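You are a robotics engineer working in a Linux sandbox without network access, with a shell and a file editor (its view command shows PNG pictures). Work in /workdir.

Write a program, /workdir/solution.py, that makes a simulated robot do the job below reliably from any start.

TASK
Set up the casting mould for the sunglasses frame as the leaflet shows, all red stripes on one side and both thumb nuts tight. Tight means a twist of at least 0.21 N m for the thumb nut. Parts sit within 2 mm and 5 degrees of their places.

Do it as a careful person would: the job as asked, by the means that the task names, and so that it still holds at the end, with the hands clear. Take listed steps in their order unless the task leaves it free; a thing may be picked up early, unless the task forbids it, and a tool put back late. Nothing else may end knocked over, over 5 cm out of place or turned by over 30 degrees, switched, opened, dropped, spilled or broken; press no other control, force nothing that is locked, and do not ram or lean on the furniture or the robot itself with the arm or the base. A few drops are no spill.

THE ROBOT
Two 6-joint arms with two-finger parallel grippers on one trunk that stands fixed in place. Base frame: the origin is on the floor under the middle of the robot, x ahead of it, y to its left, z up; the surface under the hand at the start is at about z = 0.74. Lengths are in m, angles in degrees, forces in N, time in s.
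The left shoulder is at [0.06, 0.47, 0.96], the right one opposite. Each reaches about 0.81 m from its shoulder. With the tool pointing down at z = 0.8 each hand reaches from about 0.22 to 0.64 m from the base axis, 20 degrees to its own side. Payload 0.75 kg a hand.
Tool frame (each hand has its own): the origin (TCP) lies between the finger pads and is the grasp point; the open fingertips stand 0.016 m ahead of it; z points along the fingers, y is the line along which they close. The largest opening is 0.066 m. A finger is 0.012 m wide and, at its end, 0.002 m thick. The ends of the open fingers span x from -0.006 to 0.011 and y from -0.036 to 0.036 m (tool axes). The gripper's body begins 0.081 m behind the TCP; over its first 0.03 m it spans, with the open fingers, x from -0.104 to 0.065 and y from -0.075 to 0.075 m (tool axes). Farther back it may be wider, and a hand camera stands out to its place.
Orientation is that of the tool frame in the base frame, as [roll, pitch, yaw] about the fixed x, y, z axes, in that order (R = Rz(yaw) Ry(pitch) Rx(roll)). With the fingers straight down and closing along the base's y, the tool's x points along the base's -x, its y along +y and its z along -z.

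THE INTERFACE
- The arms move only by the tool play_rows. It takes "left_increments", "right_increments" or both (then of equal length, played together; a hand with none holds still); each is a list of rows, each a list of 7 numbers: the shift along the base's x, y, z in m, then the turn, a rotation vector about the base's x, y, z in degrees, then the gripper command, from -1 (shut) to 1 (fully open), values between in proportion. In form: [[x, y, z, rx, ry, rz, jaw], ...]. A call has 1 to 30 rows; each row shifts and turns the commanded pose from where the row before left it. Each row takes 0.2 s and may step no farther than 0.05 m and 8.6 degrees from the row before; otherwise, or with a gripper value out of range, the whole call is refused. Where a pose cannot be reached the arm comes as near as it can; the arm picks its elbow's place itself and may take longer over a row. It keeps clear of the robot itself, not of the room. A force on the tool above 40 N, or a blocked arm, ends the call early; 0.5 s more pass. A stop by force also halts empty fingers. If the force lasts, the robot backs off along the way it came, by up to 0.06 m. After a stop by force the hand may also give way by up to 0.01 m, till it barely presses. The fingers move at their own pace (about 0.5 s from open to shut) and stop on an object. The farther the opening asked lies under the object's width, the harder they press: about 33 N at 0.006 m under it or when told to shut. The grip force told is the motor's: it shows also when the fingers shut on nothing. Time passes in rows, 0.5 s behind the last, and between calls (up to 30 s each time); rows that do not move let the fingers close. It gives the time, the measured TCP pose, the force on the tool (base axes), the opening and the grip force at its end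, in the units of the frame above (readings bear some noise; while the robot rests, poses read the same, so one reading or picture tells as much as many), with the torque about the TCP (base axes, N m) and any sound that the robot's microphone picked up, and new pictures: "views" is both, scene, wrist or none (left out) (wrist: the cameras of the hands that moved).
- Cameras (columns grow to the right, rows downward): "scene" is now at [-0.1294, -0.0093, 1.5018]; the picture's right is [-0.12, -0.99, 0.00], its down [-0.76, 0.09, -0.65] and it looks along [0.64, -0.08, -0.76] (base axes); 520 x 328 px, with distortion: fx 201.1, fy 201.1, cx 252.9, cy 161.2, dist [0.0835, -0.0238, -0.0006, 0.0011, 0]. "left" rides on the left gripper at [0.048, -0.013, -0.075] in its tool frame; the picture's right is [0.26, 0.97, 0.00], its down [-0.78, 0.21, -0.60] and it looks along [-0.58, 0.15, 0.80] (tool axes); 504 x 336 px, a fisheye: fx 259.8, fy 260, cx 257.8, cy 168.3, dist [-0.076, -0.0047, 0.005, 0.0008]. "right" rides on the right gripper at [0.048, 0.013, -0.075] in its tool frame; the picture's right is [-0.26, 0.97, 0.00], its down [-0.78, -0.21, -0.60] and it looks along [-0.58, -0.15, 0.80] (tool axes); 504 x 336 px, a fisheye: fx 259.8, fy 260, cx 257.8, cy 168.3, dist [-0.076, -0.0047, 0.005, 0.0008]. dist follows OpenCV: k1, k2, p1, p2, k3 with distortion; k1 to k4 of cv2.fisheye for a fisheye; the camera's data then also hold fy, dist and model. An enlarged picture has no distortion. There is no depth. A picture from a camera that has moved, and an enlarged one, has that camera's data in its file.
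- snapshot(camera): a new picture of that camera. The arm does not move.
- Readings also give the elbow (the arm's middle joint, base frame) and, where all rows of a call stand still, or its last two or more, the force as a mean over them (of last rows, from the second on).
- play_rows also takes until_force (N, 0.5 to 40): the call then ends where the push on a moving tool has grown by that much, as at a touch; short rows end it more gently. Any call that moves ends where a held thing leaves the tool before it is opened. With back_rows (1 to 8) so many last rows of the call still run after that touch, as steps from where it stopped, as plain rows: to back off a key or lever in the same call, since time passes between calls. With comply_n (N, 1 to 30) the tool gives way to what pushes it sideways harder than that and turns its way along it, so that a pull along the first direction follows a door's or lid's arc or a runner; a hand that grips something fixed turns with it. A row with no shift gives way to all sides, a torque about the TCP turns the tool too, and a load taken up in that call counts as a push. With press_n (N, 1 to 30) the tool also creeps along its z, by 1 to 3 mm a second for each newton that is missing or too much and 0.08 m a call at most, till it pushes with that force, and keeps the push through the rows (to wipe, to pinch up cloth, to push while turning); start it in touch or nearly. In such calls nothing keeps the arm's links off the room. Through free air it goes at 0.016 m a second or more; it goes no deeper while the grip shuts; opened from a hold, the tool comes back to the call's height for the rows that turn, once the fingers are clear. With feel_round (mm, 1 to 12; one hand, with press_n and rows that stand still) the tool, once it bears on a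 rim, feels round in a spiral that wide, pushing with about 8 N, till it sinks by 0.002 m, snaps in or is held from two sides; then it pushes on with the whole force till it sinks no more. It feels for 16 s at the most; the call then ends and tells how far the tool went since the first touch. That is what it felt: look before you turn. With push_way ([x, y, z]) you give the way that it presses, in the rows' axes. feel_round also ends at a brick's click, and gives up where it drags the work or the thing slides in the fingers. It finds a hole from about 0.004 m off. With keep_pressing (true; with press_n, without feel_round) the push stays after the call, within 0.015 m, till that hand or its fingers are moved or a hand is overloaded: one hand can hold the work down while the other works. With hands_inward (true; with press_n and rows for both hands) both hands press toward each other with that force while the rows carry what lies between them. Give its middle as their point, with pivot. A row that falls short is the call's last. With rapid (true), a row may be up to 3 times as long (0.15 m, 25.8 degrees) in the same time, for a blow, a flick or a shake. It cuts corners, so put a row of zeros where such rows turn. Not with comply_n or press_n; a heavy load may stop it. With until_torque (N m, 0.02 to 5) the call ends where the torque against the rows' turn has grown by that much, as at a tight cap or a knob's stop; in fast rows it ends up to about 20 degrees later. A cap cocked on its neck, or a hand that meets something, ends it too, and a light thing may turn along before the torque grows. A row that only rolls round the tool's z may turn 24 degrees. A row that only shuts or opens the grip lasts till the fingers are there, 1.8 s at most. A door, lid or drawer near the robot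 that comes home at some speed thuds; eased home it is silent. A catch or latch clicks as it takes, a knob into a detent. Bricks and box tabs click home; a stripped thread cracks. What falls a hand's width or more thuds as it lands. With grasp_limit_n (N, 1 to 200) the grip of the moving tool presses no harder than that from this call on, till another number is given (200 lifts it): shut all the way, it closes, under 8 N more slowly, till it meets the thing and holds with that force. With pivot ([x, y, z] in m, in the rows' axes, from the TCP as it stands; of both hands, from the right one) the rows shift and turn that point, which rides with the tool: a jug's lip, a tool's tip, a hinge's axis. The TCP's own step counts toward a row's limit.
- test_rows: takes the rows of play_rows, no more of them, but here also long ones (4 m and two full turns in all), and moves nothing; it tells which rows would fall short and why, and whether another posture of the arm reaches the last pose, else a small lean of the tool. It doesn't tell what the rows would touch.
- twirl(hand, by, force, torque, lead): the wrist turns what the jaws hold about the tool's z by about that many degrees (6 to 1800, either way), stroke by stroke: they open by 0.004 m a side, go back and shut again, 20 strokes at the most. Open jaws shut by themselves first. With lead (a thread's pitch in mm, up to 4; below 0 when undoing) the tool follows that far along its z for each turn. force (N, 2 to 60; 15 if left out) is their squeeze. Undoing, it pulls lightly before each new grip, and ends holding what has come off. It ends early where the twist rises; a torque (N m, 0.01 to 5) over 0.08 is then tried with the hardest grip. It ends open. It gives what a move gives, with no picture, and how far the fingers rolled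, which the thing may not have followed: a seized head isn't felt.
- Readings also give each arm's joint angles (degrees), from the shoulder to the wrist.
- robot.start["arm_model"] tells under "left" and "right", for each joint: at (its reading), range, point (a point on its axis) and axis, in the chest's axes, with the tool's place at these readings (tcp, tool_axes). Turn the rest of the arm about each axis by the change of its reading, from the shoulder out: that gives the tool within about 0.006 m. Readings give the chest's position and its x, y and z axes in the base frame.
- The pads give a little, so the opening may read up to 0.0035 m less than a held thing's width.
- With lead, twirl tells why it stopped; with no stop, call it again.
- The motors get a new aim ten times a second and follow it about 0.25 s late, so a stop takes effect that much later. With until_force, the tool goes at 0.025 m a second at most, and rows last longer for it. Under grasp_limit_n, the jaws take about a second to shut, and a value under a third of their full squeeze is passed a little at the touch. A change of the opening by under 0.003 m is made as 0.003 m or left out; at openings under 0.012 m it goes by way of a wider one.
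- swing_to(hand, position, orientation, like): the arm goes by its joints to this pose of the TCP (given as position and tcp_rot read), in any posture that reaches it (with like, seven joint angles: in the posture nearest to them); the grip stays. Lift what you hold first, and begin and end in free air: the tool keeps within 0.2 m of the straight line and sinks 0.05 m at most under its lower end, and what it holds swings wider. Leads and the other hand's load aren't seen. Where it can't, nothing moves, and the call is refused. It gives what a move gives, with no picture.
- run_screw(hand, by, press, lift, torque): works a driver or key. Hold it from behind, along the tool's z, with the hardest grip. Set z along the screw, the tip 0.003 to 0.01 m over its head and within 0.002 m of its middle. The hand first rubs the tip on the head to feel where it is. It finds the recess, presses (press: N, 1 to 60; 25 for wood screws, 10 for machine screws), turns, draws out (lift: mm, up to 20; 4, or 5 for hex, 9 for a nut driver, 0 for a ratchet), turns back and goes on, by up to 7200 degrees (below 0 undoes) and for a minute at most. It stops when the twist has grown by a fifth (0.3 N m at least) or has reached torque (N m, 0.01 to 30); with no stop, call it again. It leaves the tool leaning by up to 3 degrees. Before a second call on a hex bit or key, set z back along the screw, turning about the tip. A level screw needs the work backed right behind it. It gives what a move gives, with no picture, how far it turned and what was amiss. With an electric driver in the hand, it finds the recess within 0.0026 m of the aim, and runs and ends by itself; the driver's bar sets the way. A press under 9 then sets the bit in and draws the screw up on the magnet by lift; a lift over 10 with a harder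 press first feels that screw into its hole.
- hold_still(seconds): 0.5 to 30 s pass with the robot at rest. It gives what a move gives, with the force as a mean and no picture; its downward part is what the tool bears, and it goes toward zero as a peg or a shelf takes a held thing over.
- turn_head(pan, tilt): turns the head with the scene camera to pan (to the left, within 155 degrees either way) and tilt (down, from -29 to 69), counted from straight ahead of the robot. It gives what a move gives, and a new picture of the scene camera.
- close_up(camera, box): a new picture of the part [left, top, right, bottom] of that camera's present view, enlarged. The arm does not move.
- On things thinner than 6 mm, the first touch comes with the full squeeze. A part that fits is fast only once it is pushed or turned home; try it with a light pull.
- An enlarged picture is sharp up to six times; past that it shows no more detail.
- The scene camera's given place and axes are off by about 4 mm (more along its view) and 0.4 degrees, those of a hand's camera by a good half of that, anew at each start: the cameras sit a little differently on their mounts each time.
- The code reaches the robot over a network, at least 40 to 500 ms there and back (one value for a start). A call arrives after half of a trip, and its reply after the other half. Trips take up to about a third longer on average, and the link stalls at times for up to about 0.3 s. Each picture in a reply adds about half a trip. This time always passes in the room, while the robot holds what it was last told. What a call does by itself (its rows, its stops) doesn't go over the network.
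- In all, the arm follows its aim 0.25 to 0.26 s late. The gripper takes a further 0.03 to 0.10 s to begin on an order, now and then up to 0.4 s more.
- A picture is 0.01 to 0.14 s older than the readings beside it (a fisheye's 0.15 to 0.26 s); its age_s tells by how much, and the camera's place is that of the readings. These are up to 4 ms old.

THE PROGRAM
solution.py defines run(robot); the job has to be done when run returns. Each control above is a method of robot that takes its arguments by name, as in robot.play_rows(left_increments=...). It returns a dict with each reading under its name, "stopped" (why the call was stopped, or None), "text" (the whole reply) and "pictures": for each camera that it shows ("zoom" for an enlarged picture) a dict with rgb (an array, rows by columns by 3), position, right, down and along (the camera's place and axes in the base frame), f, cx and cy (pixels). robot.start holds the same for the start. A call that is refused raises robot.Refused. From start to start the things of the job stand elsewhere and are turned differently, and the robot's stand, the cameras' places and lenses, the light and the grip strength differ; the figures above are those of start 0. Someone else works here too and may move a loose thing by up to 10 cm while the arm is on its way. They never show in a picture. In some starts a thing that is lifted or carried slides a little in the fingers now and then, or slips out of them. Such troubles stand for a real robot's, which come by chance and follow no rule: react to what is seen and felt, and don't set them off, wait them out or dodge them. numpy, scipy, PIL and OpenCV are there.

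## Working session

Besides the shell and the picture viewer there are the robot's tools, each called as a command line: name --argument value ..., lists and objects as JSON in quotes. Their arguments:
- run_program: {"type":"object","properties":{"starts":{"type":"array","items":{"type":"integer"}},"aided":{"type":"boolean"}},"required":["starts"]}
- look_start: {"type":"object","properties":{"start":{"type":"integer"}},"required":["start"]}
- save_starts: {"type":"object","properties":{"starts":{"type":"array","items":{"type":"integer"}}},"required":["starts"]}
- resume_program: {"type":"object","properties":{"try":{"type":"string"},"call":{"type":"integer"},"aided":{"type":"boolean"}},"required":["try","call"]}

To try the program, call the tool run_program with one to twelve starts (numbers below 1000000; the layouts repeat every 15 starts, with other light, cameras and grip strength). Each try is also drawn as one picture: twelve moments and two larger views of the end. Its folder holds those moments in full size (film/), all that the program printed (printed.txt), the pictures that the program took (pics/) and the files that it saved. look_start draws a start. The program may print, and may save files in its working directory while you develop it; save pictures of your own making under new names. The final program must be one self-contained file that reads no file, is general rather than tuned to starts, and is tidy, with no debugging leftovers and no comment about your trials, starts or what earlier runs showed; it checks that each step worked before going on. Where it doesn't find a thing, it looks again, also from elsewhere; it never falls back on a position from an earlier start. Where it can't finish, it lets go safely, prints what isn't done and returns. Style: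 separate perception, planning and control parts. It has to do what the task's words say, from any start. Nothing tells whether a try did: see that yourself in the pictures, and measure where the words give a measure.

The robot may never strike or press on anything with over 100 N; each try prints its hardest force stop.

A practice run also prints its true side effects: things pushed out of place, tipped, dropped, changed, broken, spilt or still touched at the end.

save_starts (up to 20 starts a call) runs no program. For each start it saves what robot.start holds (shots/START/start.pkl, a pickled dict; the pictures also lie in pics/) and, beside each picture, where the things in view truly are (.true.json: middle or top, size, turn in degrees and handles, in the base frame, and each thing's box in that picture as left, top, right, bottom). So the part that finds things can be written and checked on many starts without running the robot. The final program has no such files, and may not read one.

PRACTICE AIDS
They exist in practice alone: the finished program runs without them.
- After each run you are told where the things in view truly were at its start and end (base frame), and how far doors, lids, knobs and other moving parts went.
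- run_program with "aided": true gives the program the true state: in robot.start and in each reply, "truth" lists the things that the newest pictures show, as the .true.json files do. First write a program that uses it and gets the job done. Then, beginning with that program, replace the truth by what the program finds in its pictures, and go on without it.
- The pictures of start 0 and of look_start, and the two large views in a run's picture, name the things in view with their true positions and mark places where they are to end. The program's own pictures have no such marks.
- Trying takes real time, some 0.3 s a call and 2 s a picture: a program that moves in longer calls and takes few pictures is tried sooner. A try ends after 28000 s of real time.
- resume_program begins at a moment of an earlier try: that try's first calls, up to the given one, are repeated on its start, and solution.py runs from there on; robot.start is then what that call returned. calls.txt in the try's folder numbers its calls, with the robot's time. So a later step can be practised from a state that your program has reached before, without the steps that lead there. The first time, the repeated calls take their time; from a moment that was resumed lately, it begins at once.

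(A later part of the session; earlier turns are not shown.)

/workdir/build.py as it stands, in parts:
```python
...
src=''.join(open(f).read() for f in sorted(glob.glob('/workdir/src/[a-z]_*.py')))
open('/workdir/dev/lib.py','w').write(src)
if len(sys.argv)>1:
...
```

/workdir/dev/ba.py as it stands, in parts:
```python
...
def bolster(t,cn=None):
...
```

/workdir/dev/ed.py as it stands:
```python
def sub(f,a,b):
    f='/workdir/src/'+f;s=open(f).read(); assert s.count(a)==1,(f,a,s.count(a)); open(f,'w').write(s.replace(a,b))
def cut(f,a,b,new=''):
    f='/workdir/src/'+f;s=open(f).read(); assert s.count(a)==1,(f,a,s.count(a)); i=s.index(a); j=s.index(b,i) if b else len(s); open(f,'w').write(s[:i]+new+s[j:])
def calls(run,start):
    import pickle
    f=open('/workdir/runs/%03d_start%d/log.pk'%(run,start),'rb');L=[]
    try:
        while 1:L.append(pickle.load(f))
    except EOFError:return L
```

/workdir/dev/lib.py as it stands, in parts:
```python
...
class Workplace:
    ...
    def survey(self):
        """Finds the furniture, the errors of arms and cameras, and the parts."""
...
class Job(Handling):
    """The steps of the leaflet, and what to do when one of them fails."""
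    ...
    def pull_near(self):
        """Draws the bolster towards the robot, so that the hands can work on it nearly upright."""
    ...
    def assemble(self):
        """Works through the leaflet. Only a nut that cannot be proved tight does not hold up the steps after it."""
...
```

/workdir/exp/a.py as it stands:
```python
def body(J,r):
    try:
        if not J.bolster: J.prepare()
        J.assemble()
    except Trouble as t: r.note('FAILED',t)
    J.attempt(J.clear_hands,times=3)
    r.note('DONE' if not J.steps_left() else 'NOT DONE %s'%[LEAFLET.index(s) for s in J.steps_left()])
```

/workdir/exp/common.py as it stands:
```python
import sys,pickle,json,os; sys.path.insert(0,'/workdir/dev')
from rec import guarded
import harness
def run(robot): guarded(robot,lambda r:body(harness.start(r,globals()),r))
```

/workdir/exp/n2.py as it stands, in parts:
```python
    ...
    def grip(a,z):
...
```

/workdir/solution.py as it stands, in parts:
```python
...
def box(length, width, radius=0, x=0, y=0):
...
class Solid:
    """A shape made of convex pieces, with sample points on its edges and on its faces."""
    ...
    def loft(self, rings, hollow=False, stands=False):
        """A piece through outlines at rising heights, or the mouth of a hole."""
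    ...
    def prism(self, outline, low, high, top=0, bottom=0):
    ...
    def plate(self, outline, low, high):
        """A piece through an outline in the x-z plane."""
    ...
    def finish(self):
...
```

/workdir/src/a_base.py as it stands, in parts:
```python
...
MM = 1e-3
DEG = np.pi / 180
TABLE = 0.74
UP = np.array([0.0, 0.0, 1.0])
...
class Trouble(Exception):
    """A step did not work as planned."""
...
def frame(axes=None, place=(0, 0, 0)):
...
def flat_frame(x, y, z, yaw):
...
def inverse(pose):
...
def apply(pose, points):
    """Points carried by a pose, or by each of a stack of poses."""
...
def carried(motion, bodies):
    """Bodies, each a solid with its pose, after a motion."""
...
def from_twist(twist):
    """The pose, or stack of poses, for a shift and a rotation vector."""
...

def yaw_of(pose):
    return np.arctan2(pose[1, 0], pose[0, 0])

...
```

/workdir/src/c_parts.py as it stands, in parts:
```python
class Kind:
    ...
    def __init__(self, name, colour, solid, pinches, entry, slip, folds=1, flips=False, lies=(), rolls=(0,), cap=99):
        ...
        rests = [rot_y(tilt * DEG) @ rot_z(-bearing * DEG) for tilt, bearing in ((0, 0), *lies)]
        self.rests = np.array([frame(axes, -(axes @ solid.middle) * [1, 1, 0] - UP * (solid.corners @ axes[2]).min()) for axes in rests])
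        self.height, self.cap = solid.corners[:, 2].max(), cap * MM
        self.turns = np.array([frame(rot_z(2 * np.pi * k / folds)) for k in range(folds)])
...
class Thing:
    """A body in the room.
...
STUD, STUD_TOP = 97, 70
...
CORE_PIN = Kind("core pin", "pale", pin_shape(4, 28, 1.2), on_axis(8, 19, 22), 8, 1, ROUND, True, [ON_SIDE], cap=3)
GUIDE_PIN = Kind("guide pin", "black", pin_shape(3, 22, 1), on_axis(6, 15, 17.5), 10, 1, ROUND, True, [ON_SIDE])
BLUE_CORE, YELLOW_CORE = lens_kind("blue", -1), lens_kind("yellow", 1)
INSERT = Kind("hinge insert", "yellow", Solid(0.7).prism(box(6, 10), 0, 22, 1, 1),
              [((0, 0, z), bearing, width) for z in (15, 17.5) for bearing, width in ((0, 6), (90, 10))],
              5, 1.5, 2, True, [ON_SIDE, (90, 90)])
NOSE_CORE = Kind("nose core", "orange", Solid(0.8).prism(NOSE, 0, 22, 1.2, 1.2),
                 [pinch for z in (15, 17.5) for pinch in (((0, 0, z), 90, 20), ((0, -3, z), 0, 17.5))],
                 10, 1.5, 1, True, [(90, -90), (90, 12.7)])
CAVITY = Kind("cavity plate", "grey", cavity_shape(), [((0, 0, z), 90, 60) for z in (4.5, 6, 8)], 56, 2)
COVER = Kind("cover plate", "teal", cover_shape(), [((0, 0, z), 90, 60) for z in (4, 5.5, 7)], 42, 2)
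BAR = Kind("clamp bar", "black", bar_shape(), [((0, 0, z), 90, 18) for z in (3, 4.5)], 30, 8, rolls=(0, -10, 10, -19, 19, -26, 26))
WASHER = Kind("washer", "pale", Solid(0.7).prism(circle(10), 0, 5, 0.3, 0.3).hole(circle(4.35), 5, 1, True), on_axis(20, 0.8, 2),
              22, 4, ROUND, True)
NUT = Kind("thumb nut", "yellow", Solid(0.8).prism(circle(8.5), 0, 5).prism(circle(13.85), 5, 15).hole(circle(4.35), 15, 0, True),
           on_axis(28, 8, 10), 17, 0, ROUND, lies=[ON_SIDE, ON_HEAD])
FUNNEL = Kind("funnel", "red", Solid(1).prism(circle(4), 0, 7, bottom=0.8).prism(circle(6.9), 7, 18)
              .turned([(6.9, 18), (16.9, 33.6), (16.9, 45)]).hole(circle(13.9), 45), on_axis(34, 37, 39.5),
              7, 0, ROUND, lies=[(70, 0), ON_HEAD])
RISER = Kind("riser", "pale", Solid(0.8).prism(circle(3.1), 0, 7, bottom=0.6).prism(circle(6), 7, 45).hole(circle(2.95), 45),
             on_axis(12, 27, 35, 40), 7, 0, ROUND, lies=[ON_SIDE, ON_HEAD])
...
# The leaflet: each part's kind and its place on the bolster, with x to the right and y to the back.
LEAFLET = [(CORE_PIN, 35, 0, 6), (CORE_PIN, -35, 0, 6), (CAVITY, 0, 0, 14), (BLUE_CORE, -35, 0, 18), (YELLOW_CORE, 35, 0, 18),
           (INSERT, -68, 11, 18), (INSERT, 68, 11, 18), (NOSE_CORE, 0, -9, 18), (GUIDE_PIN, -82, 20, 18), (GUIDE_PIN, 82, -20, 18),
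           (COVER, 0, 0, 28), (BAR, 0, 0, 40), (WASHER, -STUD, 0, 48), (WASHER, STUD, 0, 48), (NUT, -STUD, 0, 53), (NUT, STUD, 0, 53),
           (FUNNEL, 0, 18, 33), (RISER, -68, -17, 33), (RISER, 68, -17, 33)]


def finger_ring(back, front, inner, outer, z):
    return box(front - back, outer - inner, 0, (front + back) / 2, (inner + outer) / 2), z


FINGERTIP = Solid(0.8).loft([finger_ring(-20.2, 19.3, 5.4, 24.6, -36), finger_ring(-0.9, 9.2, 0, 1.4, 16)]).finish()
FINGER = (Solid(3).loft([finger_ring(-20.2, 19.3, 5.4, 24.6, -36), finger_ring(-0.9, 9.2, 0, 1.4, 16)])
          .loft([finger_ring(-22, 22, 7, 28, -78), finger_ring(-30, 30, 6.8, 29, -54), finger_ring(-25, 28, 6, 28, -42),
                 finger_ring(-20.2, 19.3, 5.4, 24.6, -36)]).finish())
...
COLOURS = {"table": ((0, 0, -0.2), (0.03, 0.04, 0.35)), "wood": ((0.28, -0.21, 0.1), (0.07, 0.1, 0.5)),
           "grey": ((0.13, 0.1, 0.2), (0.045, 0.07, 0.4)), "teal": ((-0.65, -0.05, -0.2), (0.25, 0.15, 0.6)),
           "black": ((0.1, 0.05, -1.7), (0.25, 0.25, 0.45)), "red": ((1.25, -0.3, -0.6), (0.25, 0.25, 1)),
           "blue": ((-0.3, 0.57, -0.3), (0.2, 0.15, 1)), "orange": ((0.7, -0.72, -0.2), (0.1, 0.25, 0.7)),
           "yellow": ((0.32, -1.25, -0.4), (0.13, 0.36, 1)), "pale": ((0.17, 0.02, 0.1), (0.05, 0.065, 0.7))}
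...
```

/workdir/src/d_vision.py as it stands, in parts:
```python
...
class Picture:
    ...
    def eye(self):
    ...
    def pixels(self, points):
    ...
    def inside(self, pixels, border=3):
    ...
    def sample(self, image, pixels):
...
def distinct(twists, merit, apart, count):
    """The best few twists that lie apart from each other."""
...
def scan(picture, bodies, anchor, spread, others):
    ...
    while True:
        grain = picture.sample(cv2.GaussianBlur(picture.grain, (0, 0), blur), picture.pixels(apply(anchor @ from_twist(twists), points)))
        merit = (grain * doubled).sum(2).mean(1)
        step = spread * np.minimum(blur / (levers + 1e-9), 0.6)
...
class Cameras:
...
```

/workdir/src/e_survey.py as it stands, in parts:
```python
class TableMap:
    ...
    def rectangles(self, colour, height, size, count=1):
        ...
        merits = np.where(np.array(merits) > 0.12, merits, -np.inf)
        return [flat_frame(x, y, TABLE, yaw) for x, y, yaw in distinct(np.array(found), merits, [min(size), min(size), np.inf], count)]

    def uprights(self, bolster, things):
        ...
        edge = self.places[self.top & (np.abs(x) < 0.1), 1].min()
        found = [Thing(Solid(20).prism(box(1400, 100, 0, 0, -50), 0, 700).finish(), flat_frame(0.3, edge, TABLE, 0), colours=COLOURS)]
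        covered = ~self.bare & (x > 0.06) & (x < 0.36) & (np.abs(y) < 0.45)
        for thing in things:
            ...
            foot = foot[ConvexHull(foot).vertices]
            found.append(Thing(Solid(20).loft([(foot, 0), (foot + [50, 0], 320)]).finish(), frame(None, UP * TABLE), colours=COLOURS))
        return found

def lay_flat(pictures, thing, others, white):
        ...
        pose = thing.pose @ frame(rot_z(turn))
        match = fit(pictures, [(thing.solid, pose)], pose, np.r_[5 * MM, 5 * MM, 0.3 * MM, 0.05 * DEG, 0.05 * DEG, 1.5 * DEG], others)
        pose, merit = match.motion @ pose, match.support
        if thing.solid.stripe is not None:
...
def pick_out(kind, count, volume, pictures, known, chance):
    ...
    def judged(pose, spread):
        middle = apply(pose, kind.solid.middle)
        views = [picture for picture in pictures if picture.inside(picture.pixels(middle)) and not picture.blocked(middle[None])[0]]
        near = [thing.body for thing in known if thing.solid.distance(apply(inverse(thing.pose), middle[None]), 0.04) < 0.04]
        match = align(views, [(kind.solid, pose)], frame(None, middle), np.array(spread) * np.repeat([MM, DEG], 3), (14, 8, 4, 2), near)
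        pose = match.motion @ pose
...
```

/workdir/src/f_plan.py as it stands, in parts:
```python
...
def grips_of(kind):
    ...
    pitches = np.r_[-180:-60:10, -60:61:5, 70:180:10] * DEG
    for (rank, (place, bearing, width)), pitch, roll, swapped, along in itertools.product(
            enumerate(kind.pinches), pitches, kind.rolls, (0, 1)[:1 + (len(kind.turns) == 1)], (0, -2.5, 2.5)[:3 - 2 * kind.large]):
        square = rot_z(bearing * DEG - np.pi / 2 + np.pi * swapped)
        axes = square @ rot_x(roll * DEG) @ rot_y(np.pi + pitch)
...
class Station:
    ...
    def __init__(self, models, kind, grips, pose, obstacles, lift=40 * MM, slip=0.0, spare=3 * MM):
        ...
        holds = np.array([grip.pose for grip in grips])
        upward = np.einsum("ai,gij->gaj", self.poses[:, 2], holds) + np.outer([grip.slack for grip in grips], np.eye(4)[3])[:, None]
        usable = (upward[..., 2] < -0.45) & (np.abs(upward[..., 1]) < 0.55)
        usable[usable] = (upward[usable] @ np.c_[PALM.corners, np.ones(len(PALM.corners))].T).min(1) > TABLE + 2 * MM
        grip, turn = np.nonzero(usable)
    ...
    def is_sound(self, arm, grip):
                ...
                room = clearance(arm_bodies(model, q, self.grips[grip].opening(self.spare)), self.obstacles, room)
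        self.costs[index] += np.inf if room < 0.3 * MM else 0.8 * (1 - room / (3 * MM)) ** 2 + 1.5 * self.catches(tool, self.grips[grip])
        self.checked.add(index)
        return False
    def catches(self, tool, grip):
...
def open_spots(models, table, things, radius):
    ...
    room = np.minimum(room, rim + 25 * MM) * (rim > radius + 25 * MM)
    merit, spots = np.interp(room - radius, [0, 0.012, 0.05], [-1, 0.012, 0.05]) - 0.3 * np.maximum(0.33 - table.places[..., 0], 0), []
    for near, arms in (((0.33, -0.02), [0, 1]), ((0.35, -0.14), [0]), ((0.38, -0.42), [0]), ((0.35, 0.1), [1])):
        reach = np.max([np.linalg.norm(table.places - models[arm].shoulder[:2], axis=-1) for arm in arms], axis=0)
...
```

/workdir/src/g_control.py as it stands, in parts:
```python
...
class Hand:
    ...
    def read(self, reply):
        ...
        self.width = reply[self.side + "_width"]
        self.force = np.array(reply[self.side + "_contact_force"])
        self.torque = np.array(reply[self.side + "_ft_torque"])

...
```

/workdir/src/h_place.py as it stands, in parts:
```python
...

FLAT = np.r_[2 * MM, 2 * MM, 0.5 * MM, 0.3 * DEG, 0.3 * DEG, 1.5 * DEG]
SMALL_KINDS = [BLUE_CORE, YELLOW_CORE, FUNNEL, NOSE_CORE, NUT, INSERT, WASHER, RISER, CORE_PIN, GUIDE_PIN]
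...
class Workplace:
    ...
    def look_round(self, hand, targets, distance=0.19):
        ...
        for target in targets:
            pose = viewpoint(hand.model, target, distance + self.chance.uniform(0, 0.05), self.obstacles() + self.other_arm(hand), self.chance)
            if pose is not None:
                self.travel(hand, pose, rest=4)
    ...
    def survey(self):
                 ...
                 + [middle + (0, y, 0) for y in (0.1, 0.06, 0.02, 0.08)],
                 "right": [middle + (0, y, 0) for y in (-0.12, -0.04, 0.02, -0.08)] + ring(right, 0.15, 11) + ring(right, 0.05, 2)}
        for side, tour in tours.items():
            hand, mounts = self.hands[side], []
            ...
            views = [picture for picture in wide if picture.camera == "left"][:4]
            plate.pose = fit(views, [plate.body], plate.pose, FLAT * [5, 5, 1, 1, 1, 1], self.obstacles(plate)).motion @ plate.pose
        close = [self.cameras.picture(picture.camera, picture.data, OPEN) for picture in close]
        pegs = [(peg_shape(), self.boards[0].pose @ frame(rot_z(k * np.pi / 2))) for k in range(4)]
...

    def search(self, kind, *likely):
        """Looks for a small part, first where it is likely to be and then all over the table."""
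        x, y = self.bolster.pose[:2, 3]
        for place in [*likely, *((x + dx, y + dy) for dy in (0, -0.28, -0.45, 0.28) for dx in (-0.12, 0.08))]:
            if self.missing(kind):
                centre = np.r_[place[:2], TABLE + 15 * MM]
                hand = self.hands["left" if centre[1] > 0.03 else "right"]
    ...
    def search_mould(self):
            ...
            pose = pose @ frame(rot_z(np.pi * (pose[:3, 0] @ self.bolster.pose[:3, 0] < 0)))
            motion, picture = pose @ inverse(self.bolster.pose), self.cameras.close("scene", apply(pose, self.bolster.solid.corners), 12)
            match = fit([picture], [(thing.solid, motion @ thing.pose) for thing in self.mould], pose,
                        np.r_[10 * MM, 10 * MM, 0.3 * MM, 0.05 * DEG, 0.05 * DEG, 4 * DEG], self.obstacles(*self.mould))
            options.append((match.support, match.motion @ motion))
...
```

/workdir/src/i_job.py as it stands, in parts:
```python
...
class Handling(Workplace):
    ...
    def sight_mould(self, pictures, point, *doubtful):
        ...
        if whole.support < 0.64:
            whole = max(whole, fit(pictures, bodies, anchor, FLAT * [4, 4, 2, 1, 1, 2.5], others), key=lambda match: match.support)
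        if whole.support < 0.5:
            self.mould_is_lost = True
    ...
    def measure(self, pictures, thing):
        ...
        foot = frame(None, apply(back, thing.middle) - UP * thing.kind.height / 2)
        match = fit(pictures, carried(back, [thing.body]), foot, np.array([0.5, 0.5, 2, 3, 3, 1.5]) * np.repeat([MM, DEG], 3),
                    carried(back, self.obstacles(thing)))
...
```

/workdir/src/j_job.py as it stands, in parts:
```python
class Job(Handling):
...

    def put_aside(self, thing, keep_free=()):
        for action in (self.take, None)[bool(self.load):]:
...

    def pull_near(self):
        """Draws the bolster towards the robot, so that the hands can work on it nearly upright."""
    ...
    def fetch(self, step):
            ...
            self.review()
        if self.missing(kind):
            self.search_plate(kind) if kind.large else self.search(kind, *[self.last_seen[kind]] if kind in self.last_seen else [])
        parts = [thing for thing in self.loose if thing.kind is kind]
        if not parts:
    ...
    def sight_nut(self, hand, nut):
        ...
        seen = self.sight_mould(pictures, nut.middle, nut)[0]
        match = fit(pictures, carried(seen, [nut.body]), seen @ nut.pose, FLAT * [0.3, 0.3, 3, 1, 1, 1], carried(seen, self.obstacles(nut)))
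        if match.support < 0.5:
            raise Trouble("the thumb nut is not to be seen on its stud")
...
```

```bash
cd /workdir; cp -r src /tmp/src_before_tidy; cat > /tmp/e.py <<'E'
import sys;sys.path.insert(0,'/workdir/dev')
from ed import *
sub('c_parts.py',"(solid.corners @ axes[2]).min()) for axes in rests])","(solid.corners @ axes[2]).min())\n                               for axes in rests])")
sub('c_parts.py',"30, 8, rolls=(0, -10,","30, 8,\n           rolls=(0, -10,")
cut('c_parts.py',"LEAFLET = [","def finger_ring",'''LEAFLET = [(CORE_PIN, 35, 0, 6), (CORE_PIN, -35, 0, 6),
           (CAVITY, 0, 0, 14),
           (BLUE_CORE, -35, 0, 18), (YELLOW_CORE, 35, 0, 18),
           (INSERT, -68, 11, 18), (INSERT, 68, 11, 18), (NOSE_CORE, 0, -9, 18),
           (GUIDE_PIN, -82, 20, 18), (GUIDE_PIN, 82, -20, 18),
           (COVER, 0, 0, 28),
           (BAR, 0, 0, 40),
           (WASHER, -STUD, 0, 48), (WASHER, STUD, 0, 48),
           (NUT, -STUD, 0, 53), (NUT, STUD, 0, 53),
           (FUNNEL, 0, 18, 33), (RISER, -68, -17, 33), (RISER, 68, -17, 33)]


''')
sub('d_vision.py',"        grain = picture.sample(cv2.GaussianBlur(picture.grain, (0, 0), blur), picture.pixels(apply(anchor @ from_twist(twists), points)))\n",
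"        tried = picture.pixels(apply(anchor @ from_twist(twists), points))\n        grain = picture.sample(cv2.GaussianBlur(picture.grain, (0, 0), blur), tried)\n")
sub('e_survey.py',"        return [flat_frame(x, y, TABLE, yaw) for x, y, yaw in distinct(np.array(found), merits, [min(size), min(size), np.inf], count)]\n",
"        places = distinct(np.array(found), merits, [min(size), min(size), np.inf], count)\n        return [flat_frame(x, y, TABLE, yaw) for x, y, yaw in places]\n")
sub('e_survey.py',"        found = [Thing(Solid(20).prism(box(1400, 100, 0, 0, -50), 0, 700).finish(), flat_frame(0.3, edge, TABLE, 0), colours=COLOURS)]\n",
"        wall = Solid(20).prism(box(1400, 100, 0, 0, -50), 0, 700).finish()\n        found = [Thing(wall, flat_frame(0.3, edge, TABLE, 0), colours=COLOURS)]\n")
sub('e_survey.py',"            found.append(Thing(Solid(20).loft([(foot, 0), (foot + [50, 0], 320)]).finish(), frame(None, UP * TABLE), colours=COLOURS))\n",
"            leaflet = Solid(20).loft([(foot, 0), (foot + [50, 0], 320)]).finish()\n            found.append(Thing(leaflet, frame(None, UP * TABLE), colours=COLOURS))\n")
sub('e_survey.py',"        match = fit(pictures, [(thing.solid, pose)], pose, np.r_[5 * MM, 5 * MM, 0.3 * MM, 0.05 * DEG, 0.05 * DEG, 1.5 * DEG], others)\n",
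"        match = fit(pictures, [(thing.solid, pose)], pose, mm_and_degrees(5, 5, 0.3, 0.05, 0.05, 1.5), others)\n")
sub('a_base.py',"def yaw_of(pose):",'''def mm_and_degrees(*twist):
    return np.repeat([MM, DEG], 3) * twist


def yaw_of(pose):''')
sub('e_survey.py',"        views = [picture for picture in pictures if picture.inside(","        views = [picture for picture in pictures\n                 if picture.inside(")
sub('e_survey.py',"np.array(spread) * np.repeat([MM, DEG], 3), (14","mm_and_degrees(*spread), (14")
sub('i_job.py',"np.array(spread) * np.repeat([MM, DEG], 3)","mm_and_degrees(*spread)")
sub('i_job.py',"np.array([0.5, 0.5, 2, 3, 3, 1.5]) * np.repeat([MM, DEG], 3)","mm_and_degrees(0.5, 0.5, 2, 3, 3, 1.5)")
sub('h_place.py',"np.r_[10 * MM, 10 * MM, 0.3 * MM, 0.05 * DEG, 0.05 * DEG, 4 * DEG]","mm_and_degrees(10, 10, 0.3, 0.05, 0.05, 4)")
sub('h_place.py',"FLAT = np.r_[2 * MM, 2 * MM, 0.5 * MM, 0.3 * DEG, 0.3 * DEG, 1.5 * DEG]","FLAT = mm_and_degrees(2, 2, 0.5, 0.3, 0.3, 1.5)")
sub('f_plan.py','''    for (rank, (place, bearing, width)), pitch, roll, swapped, along in itertools.product(
            enumerate(kind.pinches), pitches, kind.rolls, (0, 1)[:1 + (len(kind.turns) == 1)], (0, -2.5, 2.5)[:3 - 2 * kind.large]):
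''','''    swaps, offsets = (0, 1) if len(kind.turns) == 1 else (0,), (0,) if kind.large else (0, -2.5, 2.5)
    for (rank, (place, bearing, width)), pitch, roll, swapped, along in itertools.product(
            enumerate(kind.pinches), pitches, kind.rolls, swaps, offsets):
''')
sub('f_plan.py','''        upward = np.einsum("ai,gij->gaj", self.poses[:, 2], holds) + np.outer([grip.slack for grip in grips], np.eye(4)[3])[:, None]
''','''        upward = np.einsum("ai,gij->gaj", self.poses[:, 2], holds)
        upward[..., 3] += np.array([grip.slack for grip in grips])[:, None]
''')
sub('f_plan.py','''        self.costs[index] += np.inf if room < 0.3 * MM else 0.8 * (1 - room / (3 * MM)) ** 2 + 1.5 * self.catches(tool, self.grips[grip])
''','''        if room < 0.3 * MM:
            self.costs[index] = np.inf
        else:
            self.costs[index] += 0.8 * (1 - room / (3 * MM)) ** 2 + 1.5 * self.catches(tool, self.grips[grip])
''')
sub('f_plan.py','''    merit, spots = np.interp(room - radius, [0, 0.012, 0.05], [-1, 0.012, 0.05]) - 0.3 * np.maximum(0.33 - table.places[..., 0], 0), []
''','''    merit = np.interp(room - radius, [0, 0.012, 0.05], [-1, 0.012, 0.05]) - 0.3 * np.maximum(0.33 - table.places[..., 0], 0)
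    spots = []
''')
sub('h_place.py','''            pose = viewpoint(hand.model, target, distance + self.chance.uniform(0, 0.05), self.obstacles() + self.other_arm(hand), self.chance)
''','''            obstacles = self.obstacles() + self.other_arm(hand)
            pose = viewpoint(hand.model, target, distance + self.chance.uniform(0, 0.05), obstacles, self.chance)
''')
sub('h_place.py','''-0.08)] + ring(right, 0.15, 11)''','''-0.08)]\n                 + ring(right, 0.15, 11)''')
sub('h_place.py','''            plate.pose = fit(views, [plate.body], plate.pose, FLAT * [5, 5, 1, 1, 1, 1], self.obstacles(plate)).motion @ plate.pose
''','''            match = fit(views, [plate.body], plate.pose, FLAT * [5, 5, 1, 1, 1, 1], self.obstacles(plate))
            plate.pose = match.motion @ plate.pose
''')
sub('h_place.py','''            motion, picture = pose @ inverse(self.bolster.pose), self.cameras.close("scene", apply(pose, self.bolster.solid.corners), 12)
''','''            motion = pose @ inverse(self.bolster.pose)
            picture = self.cameras.close("scene", apply(pose, self.bolster.solid.corners), 12)
''')
sub('i_job.py','''            whole = max(whole, fit(pictures, bodies, anchor, FLAT * [4, 4, 2, 1, 1, 2.5], others), key=lambda match: match.support)
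''','''            wider = fit(pictures, bodies, anchor, FLAT * [4, 4, 2, 1, 1, 2.5], others)
            whole = max(whole, wider, key=lambda match: match.support)
''')
sub('j_job.py','''        if self.missing(kind):
            self.search_plate(kind) if kind.large else self.search(kind, *[self.last_seen[kind]] if kind in self.last_seen else [])
''','''        if self.missing(kind):
            self.search_plate(kind) if kind.large else self.search(kind, self.last_seen.get(kind))
''')
sub('h_place.py','''    def search(self, kind, *likely):
        """Looks for a small part, first where it is likely to be and then all over the table."""
        x, y = self.bolster.pose[:2, 3]
        for place in [*likely, *((x + dx, y + dy) for dy in (0, -0.28, -0.45, 0.28) for dx in (-0.12, 0.08))]:
            if self.missing(kind):
''','''    def search(self, kind, last_seen):
        """Looks for a small part, first where it was last seen, if anywhere, and then all over the table."""
        x, y = self.bolster.pose[:2, 3]
        for place in [last_seen, *((x + dx, y + dy) for dy in (0, -0.28, -0.45, 0.28) for dx in (-0.12, 0.08))]:
            if place is not None and self.missing(kind):
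''')
sub('j_job.py','''seen @ nut.pose, FLAT * [0.3, 0.3, 3, 1, 1, 1], carried(''','''seen @ nut.pose, FLAT * [0.3, 0.3, 3, 1, 1, 1],\n                    carried(''')
cut('j_job.py','    def put_aside(','    def pull_near','''    def move_aside(self, thing, keep_free):
        move = self.plan(thing, None, keep_free=keep_free)
        if move is None:
            raise Trouble("the %s cannot be put aside" % thing.kind.name)
        self.report("aside", thing, move)
        return move

    def put_aside(self, thing, keep_free=()):
        if not self.load:
            self.take(thing, self.move_aside(thing, keep_free))
        self.put_down(self.move_aside(thing, keep_free).end)

''')
sub('g_control.py','''        self.force = np.array(reply[self.side + "_contact_force"])
''','''        self.force = np.array(reply[self.side + "_contact_force"])  # dev
''')
E
python3 /tmp/e.py; sed -i "s|src=re.sub(r'(?m)^ \*self\\\\.report\\\\(\.\*\\\\n','',src)|src=re.sub(r'(?m)^ *(self\\\\.report\\\\(.*\|.*# dev)\\\\n','',src)|" build.py; cat build.py; python3 build.py final; awk 'length>130' solution.py; grep -n "# dev\|force = " solution.py; python3 -c "import solution; print(solution.FLAT, len(solution.LEAFLET))"; cat dev/st.py
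```

```text
import glob,sys,re
src=''.join(open(f).read() for f in sorted(glob.glob('/workdir/src/[a-z]_*.py')))
open('/workdir/dev/lib.py','w').write(src)
if len(sys.argv)>1:
    if sys.argv[1]=='final':
        src=re.sub(r'(?m)^ *(self\.report\(.*|.*# dev)\n','',src).replace('    def report(self, *what):\n        pass\n\n','')
        assert 'report' not in src
        compile(src,'solution.py','exec')
    else: src+='\n\n'+open('/workdir/exp/common.py').read()+open(sys.argv[1]).read()
    open('/workdir/solution.py','w').write(src)
[0.002      0.002      0.0005     0.00523599 0.00523599 0.02617994] 19
import sys,glob,numpy as np,types,cv2
sys.path.insert(0,'/workdir/dev')
np.set_printoptions(precision=2,suppress=True,linewidth=200)
G={'__name__':'lib'};exec(compile(open('/workdir/dev/lib.py').read(),'/workdir/dev/lib.py','exec'),G)
import harness
class R:
    class Refused(Exception): pass
def state(run,start,n=None):
    fs=sorted(glob.glob(f'/workdir/runs/{run:03d}_start{start}/state_*.pk'))
    f=fs[-1] if n is None else [x for x in fs if int(x[-7:-3])<=n][-1]
    return harness.loader(G,R(),f)
globals().update({k:v for k,v in G.items() if not k.startswith('__')})
class Done(BaseException): pass
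def replay(run,start,n,until):
    """Job from the state at call n whose robot gives the logged replies up to call `until`"""
    from ed import calls
    L=calls(run,start)
    class Rp(R):
        k=n
        def __getattr__(s,name):
            def f(**kw):
                s.k+=1
                if s.k>until: raise Done()
                c=L[s.k];assert c['name']==name,(s.k,name,c['name']);r=dict(c['r'])
                if r.get('pictures'): r['pictures']={k:{**p,'rgb':cv2.imdecode(p['rgb'],1)} for k,p in r['pictures'].items()}
                return r
            return f
    return harness.loader(G,Rp(),f'/workdir/runs/{run:03d}_start{start}/state_{n:04d}.pk')
```

```bash
cd /workdir/dev; cat > /tmp/q.py <<'E'
import sys;sys.path.insert(0,'/workdir/dev')
import cv2,numpy as np,time,traceback
from ed import calls
sys.path.insert(0,'/workdir');import solution as S
L=calls(32,23)
class Done(BaseException): pass
def un(r):
    r=dict(r)
    if r.get('pictures'): r['pictures']={k:{**p,'rgb':cv2.imdecode(p['rgb'],1)} for k,p in r['pictures'].items()}
    return r
class Rp:
    k=0;start=un(L[0]['r'])
    def __getattr__(s,name):
        def f(**kw):
            s.k+=1
            c=L[s.k]
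            if c['name']!=name: print('diverged',s.k,name,c['name']);raise Done()
            return un(c['r'])
        return f
r=Rp();J=S.Job(r)
try:
    J.survey();print(r.k,[(t.kind.name,(t.middle*1e3).round()) for t in J.loose],len(J.uprights))
    for t in J.loose[3::4]:
        m=J.move_aside(t,());print(t.kind.name,m.cost,m.end[:3,3])
    J.pull_near();print('pulled',r.k)
    J.assemble()
except Done: pass
E
time python3 /tmp/q.py; grep -E "found" ../runs/032_start23/notes.txt | cut -c1-600
```

```text
85 [('cavity plate', array([442., 236., 766.])), ('cover plate', array([540., 237., 765.])), ('clamp bar', array([620., 238., 763.])), ('blue lens core', array([ 389., -394.,  762.])), ('yellow lens core', array([ 466., -364.,  762.])), ('funnel', array([ 501., -480.,  752.])), ('nose core', array([ 655., -257.,  747.])), ('thumb nut', array([ 395., -306.,  759.])), ('thumb nut', array([ 608., -420.,  760.])), ('hinge insert', array([ 408., -192.,  751.])), ('hinge insert', array([ 463., -223.,  756.])), ('washer', array([ 520., -233.,  762.])), ('washer', array([ 520., -289.,  762.])), ('riser', array([ 632., -330.,  763.])), ('riser', array([ 632., -179.,  747.])), ('core pin', array([ 364., -220.,  754.])), ('core pin', array([ 555., -457.,  751.])), ('guide pin', array([ 428., -458.,  750.])), ('guide pin', array([ 395., -456.,  750.]))] 2
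blue lens core 0.7504295706748962 [ 0.4 -0.   0.7]
thumb nut 0.7504295706748962 [ 0.3 -0.   0.7]
washer 1.0304296016693115 [ 0.3 -0.   0.7]
core pin 0.7504295706748962 [ 0.3 -0.   0.8]
pulled 131
diverged 205 snapshot play_rows
[85|146|360|66]   found  cavit[442 236 766]1.0 cover[540 237 765]1.0 clamp[620 238 763]1.0 blue [ 389 -394  762]1.0 yello[ 466 -364  762]1.0 funne[ 501 -480  752]0.3 nose [ 655 -257  747]0.0 thumb[ 395 -306  759]1.0 thumb[ 608 -420  760]1.0 hinge[ 408 -192  751]1.0 hinge[ 463 -223  756]1.0 washe[ 520 -233  762]1.0 washe[ 520 -289  762]1.0 riser[ 632 -330  763]1.0 riser[ 632 -179  747]-0.0 core [ 364 -220  754]1.0 core [ 555 -457  751]0.7 guide[ 428 -458  750]1.0 guide[ 395 -456  750]1.0
real	1m28.023s
user	1m35.530s
sys	0m1.448s
```

```bash
cd /workdir; python3 build.py exp/a.py; df -h /workdir | tail -1
```

```text
/dev/vda        252G   22G   60G  27% /
```

run_program --starts '[105,107,109,110,112,114]' --aided false

```text
start 105: the program ran to its end; ended at 3080 s after 1467 calls; force stops 0; side effects: none; picture: runs/034_start105/film.png
truly, at the start (base frame, m): cavity plate middle [0.435, 0.284, 0.766], turned -105.0 degrees; cover plate middle [0.529, 0.258, 0.765], turned -105.0 degrees; clamp bar middle [0.606, 0.237, 0.763], turned -105.0 degrees; blue lens core middle [0.607, -0.424, 0.763], turned 152.0 degrees; yellow lens core middle [0.407, -0.251, 0.763], turned -90.0 degrees; hinge insert middle [0.464, -0.223, 0.756], turned -90.0 degrees; guide pin middle [0.464, -0.305, 0.756], turned -90.0 degrees; core pin middle [0.543, -0.456, 0.754], turned -118.0 degrees; thick washer middle [0.521, -0.233, 0.761], turned -90.0 degrees; vent riser middle [0.632, -0.25, 0.762], turned -142.0 degrees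; hinge insert middle [0.367, -0.288, 0.751], turned -149.0 degrees; guide pin middle [0.366, -0.247, 0.751], turned -177.0 degrees; thick washer middle [0.521, -0.289, 0.761], turned -90.0 degrees; vent riser middle [0.45, -0.459, 0.762], turned -7.0 degrees; pouring funnel middle [0.587, -0.325, 0.767], turned -90.0 degrees; thumb nut middle [0.547, -0.384, 0.759], turned 96.0 degrees
truly, at the end (base frame, m): cavity plate middle [0.391, -0.038, 0.761], turned -87.0 degrees; cover plate middle [0.392, -0.038, 0.774], turned -88.0 degrees; clamp bar middle [0.392, -0.038, 0.784], turned -87.0 degrees; blue lens core middle [0.39, -0.003, 0.769], turned -87.0 degrees; yellow lens core middle [0.392, -0.072, 0.769], turned -88.0 degrees; nose core middle [0.382, -0.038, 0.769], turned -88.0 degrees; hinge insert middle [0.399, 0.031, 0.769], turned 93.0 degrees; thick washer middle [0.396, -0.134, 0.79], turned 160.0 degrees; vent riser middle [0.377, -0.107, 0.795], turned 28.0 degrees; thick washer middle [0.387, 0.06, 0.79], turned 103.0 degrees; vent riser middle [0.371, 0.029, 0.795], turned -87.0 degrees; pouring funnel middle [0.41, -0.037, 0.795], turned -4.0 degrees; thumb nut middle [0.396, -0.134, 0.8], turned 135.0 degrees; thumb nut middle [0.387, 0.059, 0.8], turned 114.0 degrees; right mould parts board middle [0.498, -0.325, 0.751], turned -90.0 degrees; left mould parts board middle [0.517, 0.261, 0.749], turned -105.0 degrees
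Setback: the fingers missed the yellow lens core.
Setback: the hinge insert does not go into its place.
Setback: the hinge insert does not go into its place.
Setback: the clamp bar does not go into its place.

start 107: the program ran to its end; ended at 3528 s after 1466 calls; force stops 0; side effects: none; picture: runs/034_start107/film.png
truly, at the start (base frame, m): cavity plate middle [0.392, 0.245, 0.766], turned -82.0 degrees; cover plate middle [0.488, 0.258, 0.765], turned -82.0 degrees; clamp bar middle [0.567, 0.27, 0.763], turned -82.0 degrees; blue lens core middle [0.343, -0.399, 0.763], turned 93.0 degrees; yellow lens core middle [0.343, -0.272, 0.763], turned 87.0 degrees; hinge insert middle [0.34, -0.193, 0.751], turned -75.0 degrees; guide pin middle [0.376, -0.456, 0.751], turned 37.0 degrees; thick washer middle [0.471, -0.233, 0.761], turned -90.0 degrees; hinge insert middle [0.388, -0.191, 0.751], turned 104.0 degrees; guide pin middle [0.458, -0.455, 0.751], turned -149.0 degrees; core pin middle [0.414, -0.428, 0.759], turned -90.0 degrees; thick washer middle [0.471, -0.289, 0.761], turned -90.0 degrees; vent riser middle [0.597, -0.454, 0.746], turned -96.0 degrees; pouring funnel middle [0.537, -0.325, 0.767], turned -90.0 degrees; thumb nut middle [0.547, -0.381, 0.759], turned 4.0 degrees; thumb nut middle [0.352, -0.344, 0.759], turned -99.0 degrees
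truly, at the end (base frame, m): cavity plate middle [0.387, -0.049, 0.761], turned -92.0 degrees; cover plate middle [0.387, -0.049, 0.774], turned -92.0 degrees; clamp bar middle [0.386, -0.049, 0.784], turned -92.0 degrees; blue lens core middle [0.388, -0.015, 0.769], turned -92.0 degrees; yellow lens core middle [0.385, -0.084, 0.769], turned -92.0 degrees; nose core middle [0.377, -0.049, 0.769], turned -92.0 degrees; hinge insert middle [0.4, 0.018, 0.769], turned 88.0 degrees; thick washer middle [0.389, 0.048, 0.79], turned 105.0 degrees; vent riser middle [0.372, 0.019, 0.795], turned 33.0 degrees; guide pin middle [0.409, 0.032, 0.769], turned 102.0 degrees; thick washer middle [0.384, -0.146, 0.79], turned -10.0 degrees; vent riser middle [0.368, -0.117, 0.795], turned -105.0 degrees; pouring funnel middle [0.405, -0.05, 0.795], turned 93.0 degrees; thumb nut middle [0.384, -0.146, 0.8], turned 9.0 degrees; thumb nut middle [0.39, 0.048, 0.8], turned 67.0 degrees; right mould parts board middle [0.448, -0.325, 0.752], turned -90.0 degrees
Setback: the core pin could not be reached.
Setback: the blue lens core does not go into its place.
Setback: the thumb nut is not where it was.

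start 109: the program ran to its end; ended at 3435 s after 1382 calls; force stops 0; side effects: none; picture: runs/034_start109/film.png
truly, at the start (base frame, m): cavity plate middle [0.385, 0.23, 0.766], turned -79.0 degrees; cover plate middle [0.481, 0.248, 0.765], turned -79.0 degrees; clamp bar middle [0.559, 0.262, 0.763], turned -79.0 degrees; blue lens core middle [0.328, -0.384, 0.763], turned -33.0 degrees; yellow lens core middle [0.328, -0.248, 0.763], turned 110.0 degrees; nose core middle [0.427, -0.344, 0.763], turned -124.0 degrees; hinge insert middle [0.478, -0.454, 0.751], turned -88.0 degrees; guide pin middle [0.319, -0.308, 0.751], turned -27.0 degrees; core pin middle [0.409, -0.191, 0.754], turned -17.0 degrees; thick washer middle [0.471, -0.233, 0.761], turned -90.0 degrees; vent riser middle [0.537, -0.247, 0.767], turned -90.0 degrees; core pin middle [0.347, -0.456, 0.754], turned -44.0 degrees; thick washer middle [0.471, -0.289, 0.761], turned -90.0 degrees; vent riser middle [0.597, -0.338, 0.746], turned -90.0 degrees; pouring funnel middle [0.537, -0.325, 0.767], turned -90.0 degrees; thumb nut middle [0.426, -0.266, 0.759], turned -29.0 degrees
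truly, at the end (base frame, m): cavity plate middle [0.376, -0.044, 0.761], turned -95.0 degrees; cover plate middle [0.376, -0.044, 0.774], turned -95.0 degrees; clamp bar middle [0.376, -0.044, 0.784], turned -95.0 degrees; blue lens core middle [0.379, -0.01, 0.769], turned -95.0 degrees; yellow lens core middle [0.373, -0.078, 0.769], turned -95.0 degrees; nose core middle [0.367, -0.043, 0.769], turned -95.0 degrees; thick washer middle [0.385, 0.052, 0.79], turned 100.0 degrees; vent riser middle [0.365, 0.025, 0.795], turned 132.0 degrees; hinge insert middle [0.392, 0.022, 0.769], turned 85.0 degrees; thick washer middle [0.367, -0.141, 0.79], turned -14.0 degrees; vent riser middle [0.353, -0.11, 0.795], turned 147.0 degrees; pouring funnel middle [0.393, -0.046, 0.795], turned 21.0 degrees; thumb nut middle [0.367, -0.141, 0.8], turned -156.0 degrees; thumb nut middle [0.385, 0.052, 0.8], turned 61.0 degrees; right mould parts board middle [0.45, -0.325, 0.751], turned -90.0 degrees; left mould parts board middle [0.469, 0.246, 0.749], turned -79.0 degrees
Setback: the core pin does not go into its place.
Setback: the right arm was stopped: stopped in row 12 (right hand): the held thing left the tool; the commanded pose is now the measured one.
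Setback: the hinge insert does not sit right.
Setback: the left arm was stopped: stopped in row 6 (left hand): the held thing left the tool; the commanded pose is now the measured one.

start 110: the program ran to its end; ended at 4989 s after 2420 calls; force stops 0; side effects: none; picture: runs/034_start110/film.png
truly, at the start (base frame, m): cavity plate middle [0.424, 0.258, 0.766], turned -100.0 degrees; cover plate middle [0.519, 0.242, 0.765], turned -100.0 degrees; clamp bar middle [0.598, 0.228, 0.763], turned -100.0 degrees; blue lens core middle [0.364, -0.425, 0.76], turned 65.0 degrees; yellow lens core middle [0.405, -0.236, 0.763], turned 31.0 degrees; nose core middle [0.499, -0.481, 0.747], turned 152.0 degrees; hinge insert middle [0.365, -0.325, 0.751], turned -17.0 degrees; guide pin middle [0.446, -0.459, 0.751], turned -62.0 degrees; core pin middle [0.464, -0.387, 0.759], turned -90.0 degrees; thick washer middle [0.521, -0.233, 0.761], turned -90.0 degrees; vent riser middle [0.554, -0.19, 0.762], turned -87.0 degrees; hinge insert middle [0.486, -0.191, 0.751], turned -115.0 degrees; guide pin middle [0.464, -0.346, 0.756], turned -90.0 degrees; core pin middle [0.558, -0.457, 0.754], turned 21.0 degrees; thick washer middle [0.521, -0.289, 0.761], turned -90.0 degrees; vent riser middle [0.587, -0.403, 0.767], turned -90.0 degrees
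truly, at the end (base frame, m): cavity plate middle [0.396, -0.039, 0.761], turned -94.0 degrees; cover plate middle [0.395, -0.04, 0.774], turned -94.0 degrees; clamp bar middle [0.395, -0.04, 0.784], turned -94.0 degrees; blue lens core middle [0.398, -0.005, 0.769], turned -93.0 degrees; yellow lens core middle [0.393, -0.073, 0.769], turned -94.0 degrees; nose core middle [0.387, -0.039, 0.769], turned 85.0 degrees; thick washer middle [0.389, -0.137, 0.79], turned -6.0 degrees; vent riser middle [0.374, -0.106, 0.795], turned -166.0 degrees; hinge insert middle [0.41, 0.028, 0.769], turned 86.0 degrees; thick washer middle [0.401, 0.057, 0.79], turned 100.0 degrees; vent riser middle [0.383, 0.03, 0.795], turned 26.0 degrees; pouring funnel middle [0.413, -0.04, 0.795], turned 167.0 degrees; thumb nut middle [0.389, -0.136, 0.8], turned -172.0 degrees; thumb nut middle [0.401, 0.057, 0.8], turned -150.0 degrees; right mould parts board middle [0.5, -0.325, 0.751], turned -90.0 degrees; left mould parts board middle [0.507, 0.243, 0.749], turned -100.0 degrees
Setback: the hinge insert does not go into its place.
Setback: the cover plate does not sit right.
Setback: the guide pin is not to be seen in its place.
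Setback: no guide pin is to be seen.
Setback: the guide pin is not where it was.
Setback: the cover plate does not sit right.
Setback: the nose core is not to be seen in its place.
Setback: no nose core is to be seen.
Setback: no nose core is to be seen.
Setback: no nose core is to be seen.
Setback: no nose core is to be seen.
Setback: the fingers missed the nose core.
Setback: no hand can turn the thumb nut.

start 112: the program ran to its end; ended at 2923 s after 1396 calls; force stops 0; side effects: none; picture: runs/034_start112/film.png
truly, at the start (base frame, m): cavity plate middle [0.446, 0.26, 0.766], turned -81.0 degrees; cover plate middle [0.542, 0.274, 0.765], turned -81.0 degrees; clamp bar middle [0.621, 0.286, 0.763], turned -81.0 degrees; blue lens core middle [0.5, -0.463, 0.758], turned 180.0 degrees; yellow lens core middle [0.41, -0.311, 0.763], turned 82.0 degrees; nose core middle [0.649, -0.252, 0.747], turned -77.0 degrees; hinge insert middle [0.366, -0.446, 0.751], turned 76.0 degrees; guide pin middle [0.367, -0.285, 0.751], turned -19.0 degrees; core pin middle [0.464, -0.387, 0.759], turned -90.0 degrees; thick washer middle [0.521, -0.233, 0.761], turned -90.0 degrees; vent riser middle [0.647, -0.402, 0.746], turned -84.0 degrees; hinge insert middle [0.464, -0.264, 0.756], turned -90.0 degrees; guide pin middle [0.464, -0.346, 0.756], turned -90.0 degrees; core pin middle [0.497, -0.193, 0.754], turned -99.0 degrees; thick washer middle [0.521, -0.289, 0.761], turned -90.0 degrees; vent riser middle [0.587, -0.403, 0.767], turned -90.0 degrees
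truly, at the end (base frame, m): cavity plate middle [0.377, -0.043, 0.761], turned -94.0 degrees; cover plate middle [0.377, -0.043, 0.774], turned -95.0 degrees; clamp bar middle [0.376, -0.043, 0.784], turned -94.0 degrees; blue lens core middle [0.379, -0.009, 0.769], turned -94.0 degrees; yellow lens core middle [0.374, -0.077, 0.769], turned -94.0 degrees; nose core middle [0.368, -0.042, 0.769], turned 86.0 degrees; thick washer middle [0.369, -0.139, 0.79], turned -7.0 degrees; vent riser middle [0.355, -0.109, 0.795], turned 169.0 degrees; hinge insert middle [0.393, 0.024, 0.769], turned 86.0 degrees; thick washer middle [0.384, 0.053, 0.79], turned 98.0 degrees; vent riser middle [0.365, 0.026, 0.795], turned -34.0 degrees; pouring funnel middle [0.395, -0.044, 0.795], turned 122.0 degrees; thumb nut middle [0.384, 0.054, 0.8], turned -119.0 degrees; thumb nut middle [0.37, -0.14, 0.8], turned 179.0 degrees; right mould parts board middle [0.499, -0.325, 0.751], turned -90.0 degrees; left mould parts board middle [0.53, 0.272, 0.749], turned -81.0 degrees
Setback: the core pin does not go into its place.
Setback: the cavity plate does not go into its place.
Setback: the washer does not go into its place.

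start 114: the program ran to its end; ended at 3150 s after 1585 calls; force stops 0; side effects: none; picture: runs/034_start114/film.png
truly, at the start (base frame, m): cavity plate middle [0.434, 0.229, 0.766], turned -66.0 degrees; cover plate middle [0.522, 0.269, 0.765], turned -66.0 degrees; clamp bar middle [0.595, 0.301, 0.763], turned -66.0 degrees; blue lens core middle [0.407, -0.399, 0.763], turned -90.0 degrees; yellow lens core middle [0.392, -0.212, 0.763], turned 48.0 degrees; nose core middle [0.389, -0.471, 0.747], turned 150.0 degrees; hinge insert middle [0.367, -0.264, 0.751], turned -107.0 degrees; guide pin middle [0.464, -0.305, 0.756], turned -90.0 degrees; core pin middle [0.364, -0.347, 0.754], turned -83.0 degrees; thick washer middle [0.521, -0.233, 0.761], turned -90.0 degrees; vent riser middle [0.573, -0.184, 0.746], turned 129.0 degrees; hinge insert middle [0.634, -0.335, 0.751], turned -79.0 degrees; guide pin middle [0.468, -0.457, 0.751], turned 133.0 degrees; thick washer middle [0.521, -0.289, 0.761], turned -90.0 degrees; vent riser middle [0.527, -0.473, 0.746], turned 179.0 degrees; pouring funnel middle [0.631, -0.247, 0.762], turned 63.0 degrees
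truly, at the end (base frame, m): cavity plate middle [0.39, -0.041, 0.761], turned -92.0 degrees; cover plate middle [0.391, -0.041, 0.774], turned -92.0 degrees; clamp bar middle [0.39, -0.041, 0.784], turned -92.0 degrees; blue lens core middle [0.392, -0.007, 0.769], turned -92.0 degrees; yellow lens core middle [0.389, -0.075, 0.769], turned -92.0 degrees; nose core middle [0.382, -0.041, 0.769], turned 88.0 degrees; hinge insert middle [0.404, 0.027, 0.769], turned 88.0 degrees; thick washer middle [0.387, -0.137, 0.79], turned 133.0 degrees; vent riser middle [0.371, -0.109, 0.795], turned -37.0 degrees; thick washer middle [0.394, 0.056, 0.79], turned 96.0 degrees; vent riser middle [0.376, 0.028, 0.795], turned -53.0 degrees; pouring funnel middle [0.409, -0.041, 0.795], turned 96.0 degrees; thumb nut middle [0.387, -0.138, 0.8], turned -8.0 degrees; thumb nut middle [0.394, 0.056, 0.8], turned -81.0 degrees; right mould parts board middle [0.5, -0.325, 0.751], turned -90.0 degrees; left mould parts board middle [0.511, 0.264, 0.749], turned -66.0 degrees
Setback: the guide pin does not go into its place.
Setback: the left arm was stopped: stopped in row 16 (left hand): the held thing left the tool; the commanded pose is now the measured one.
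```

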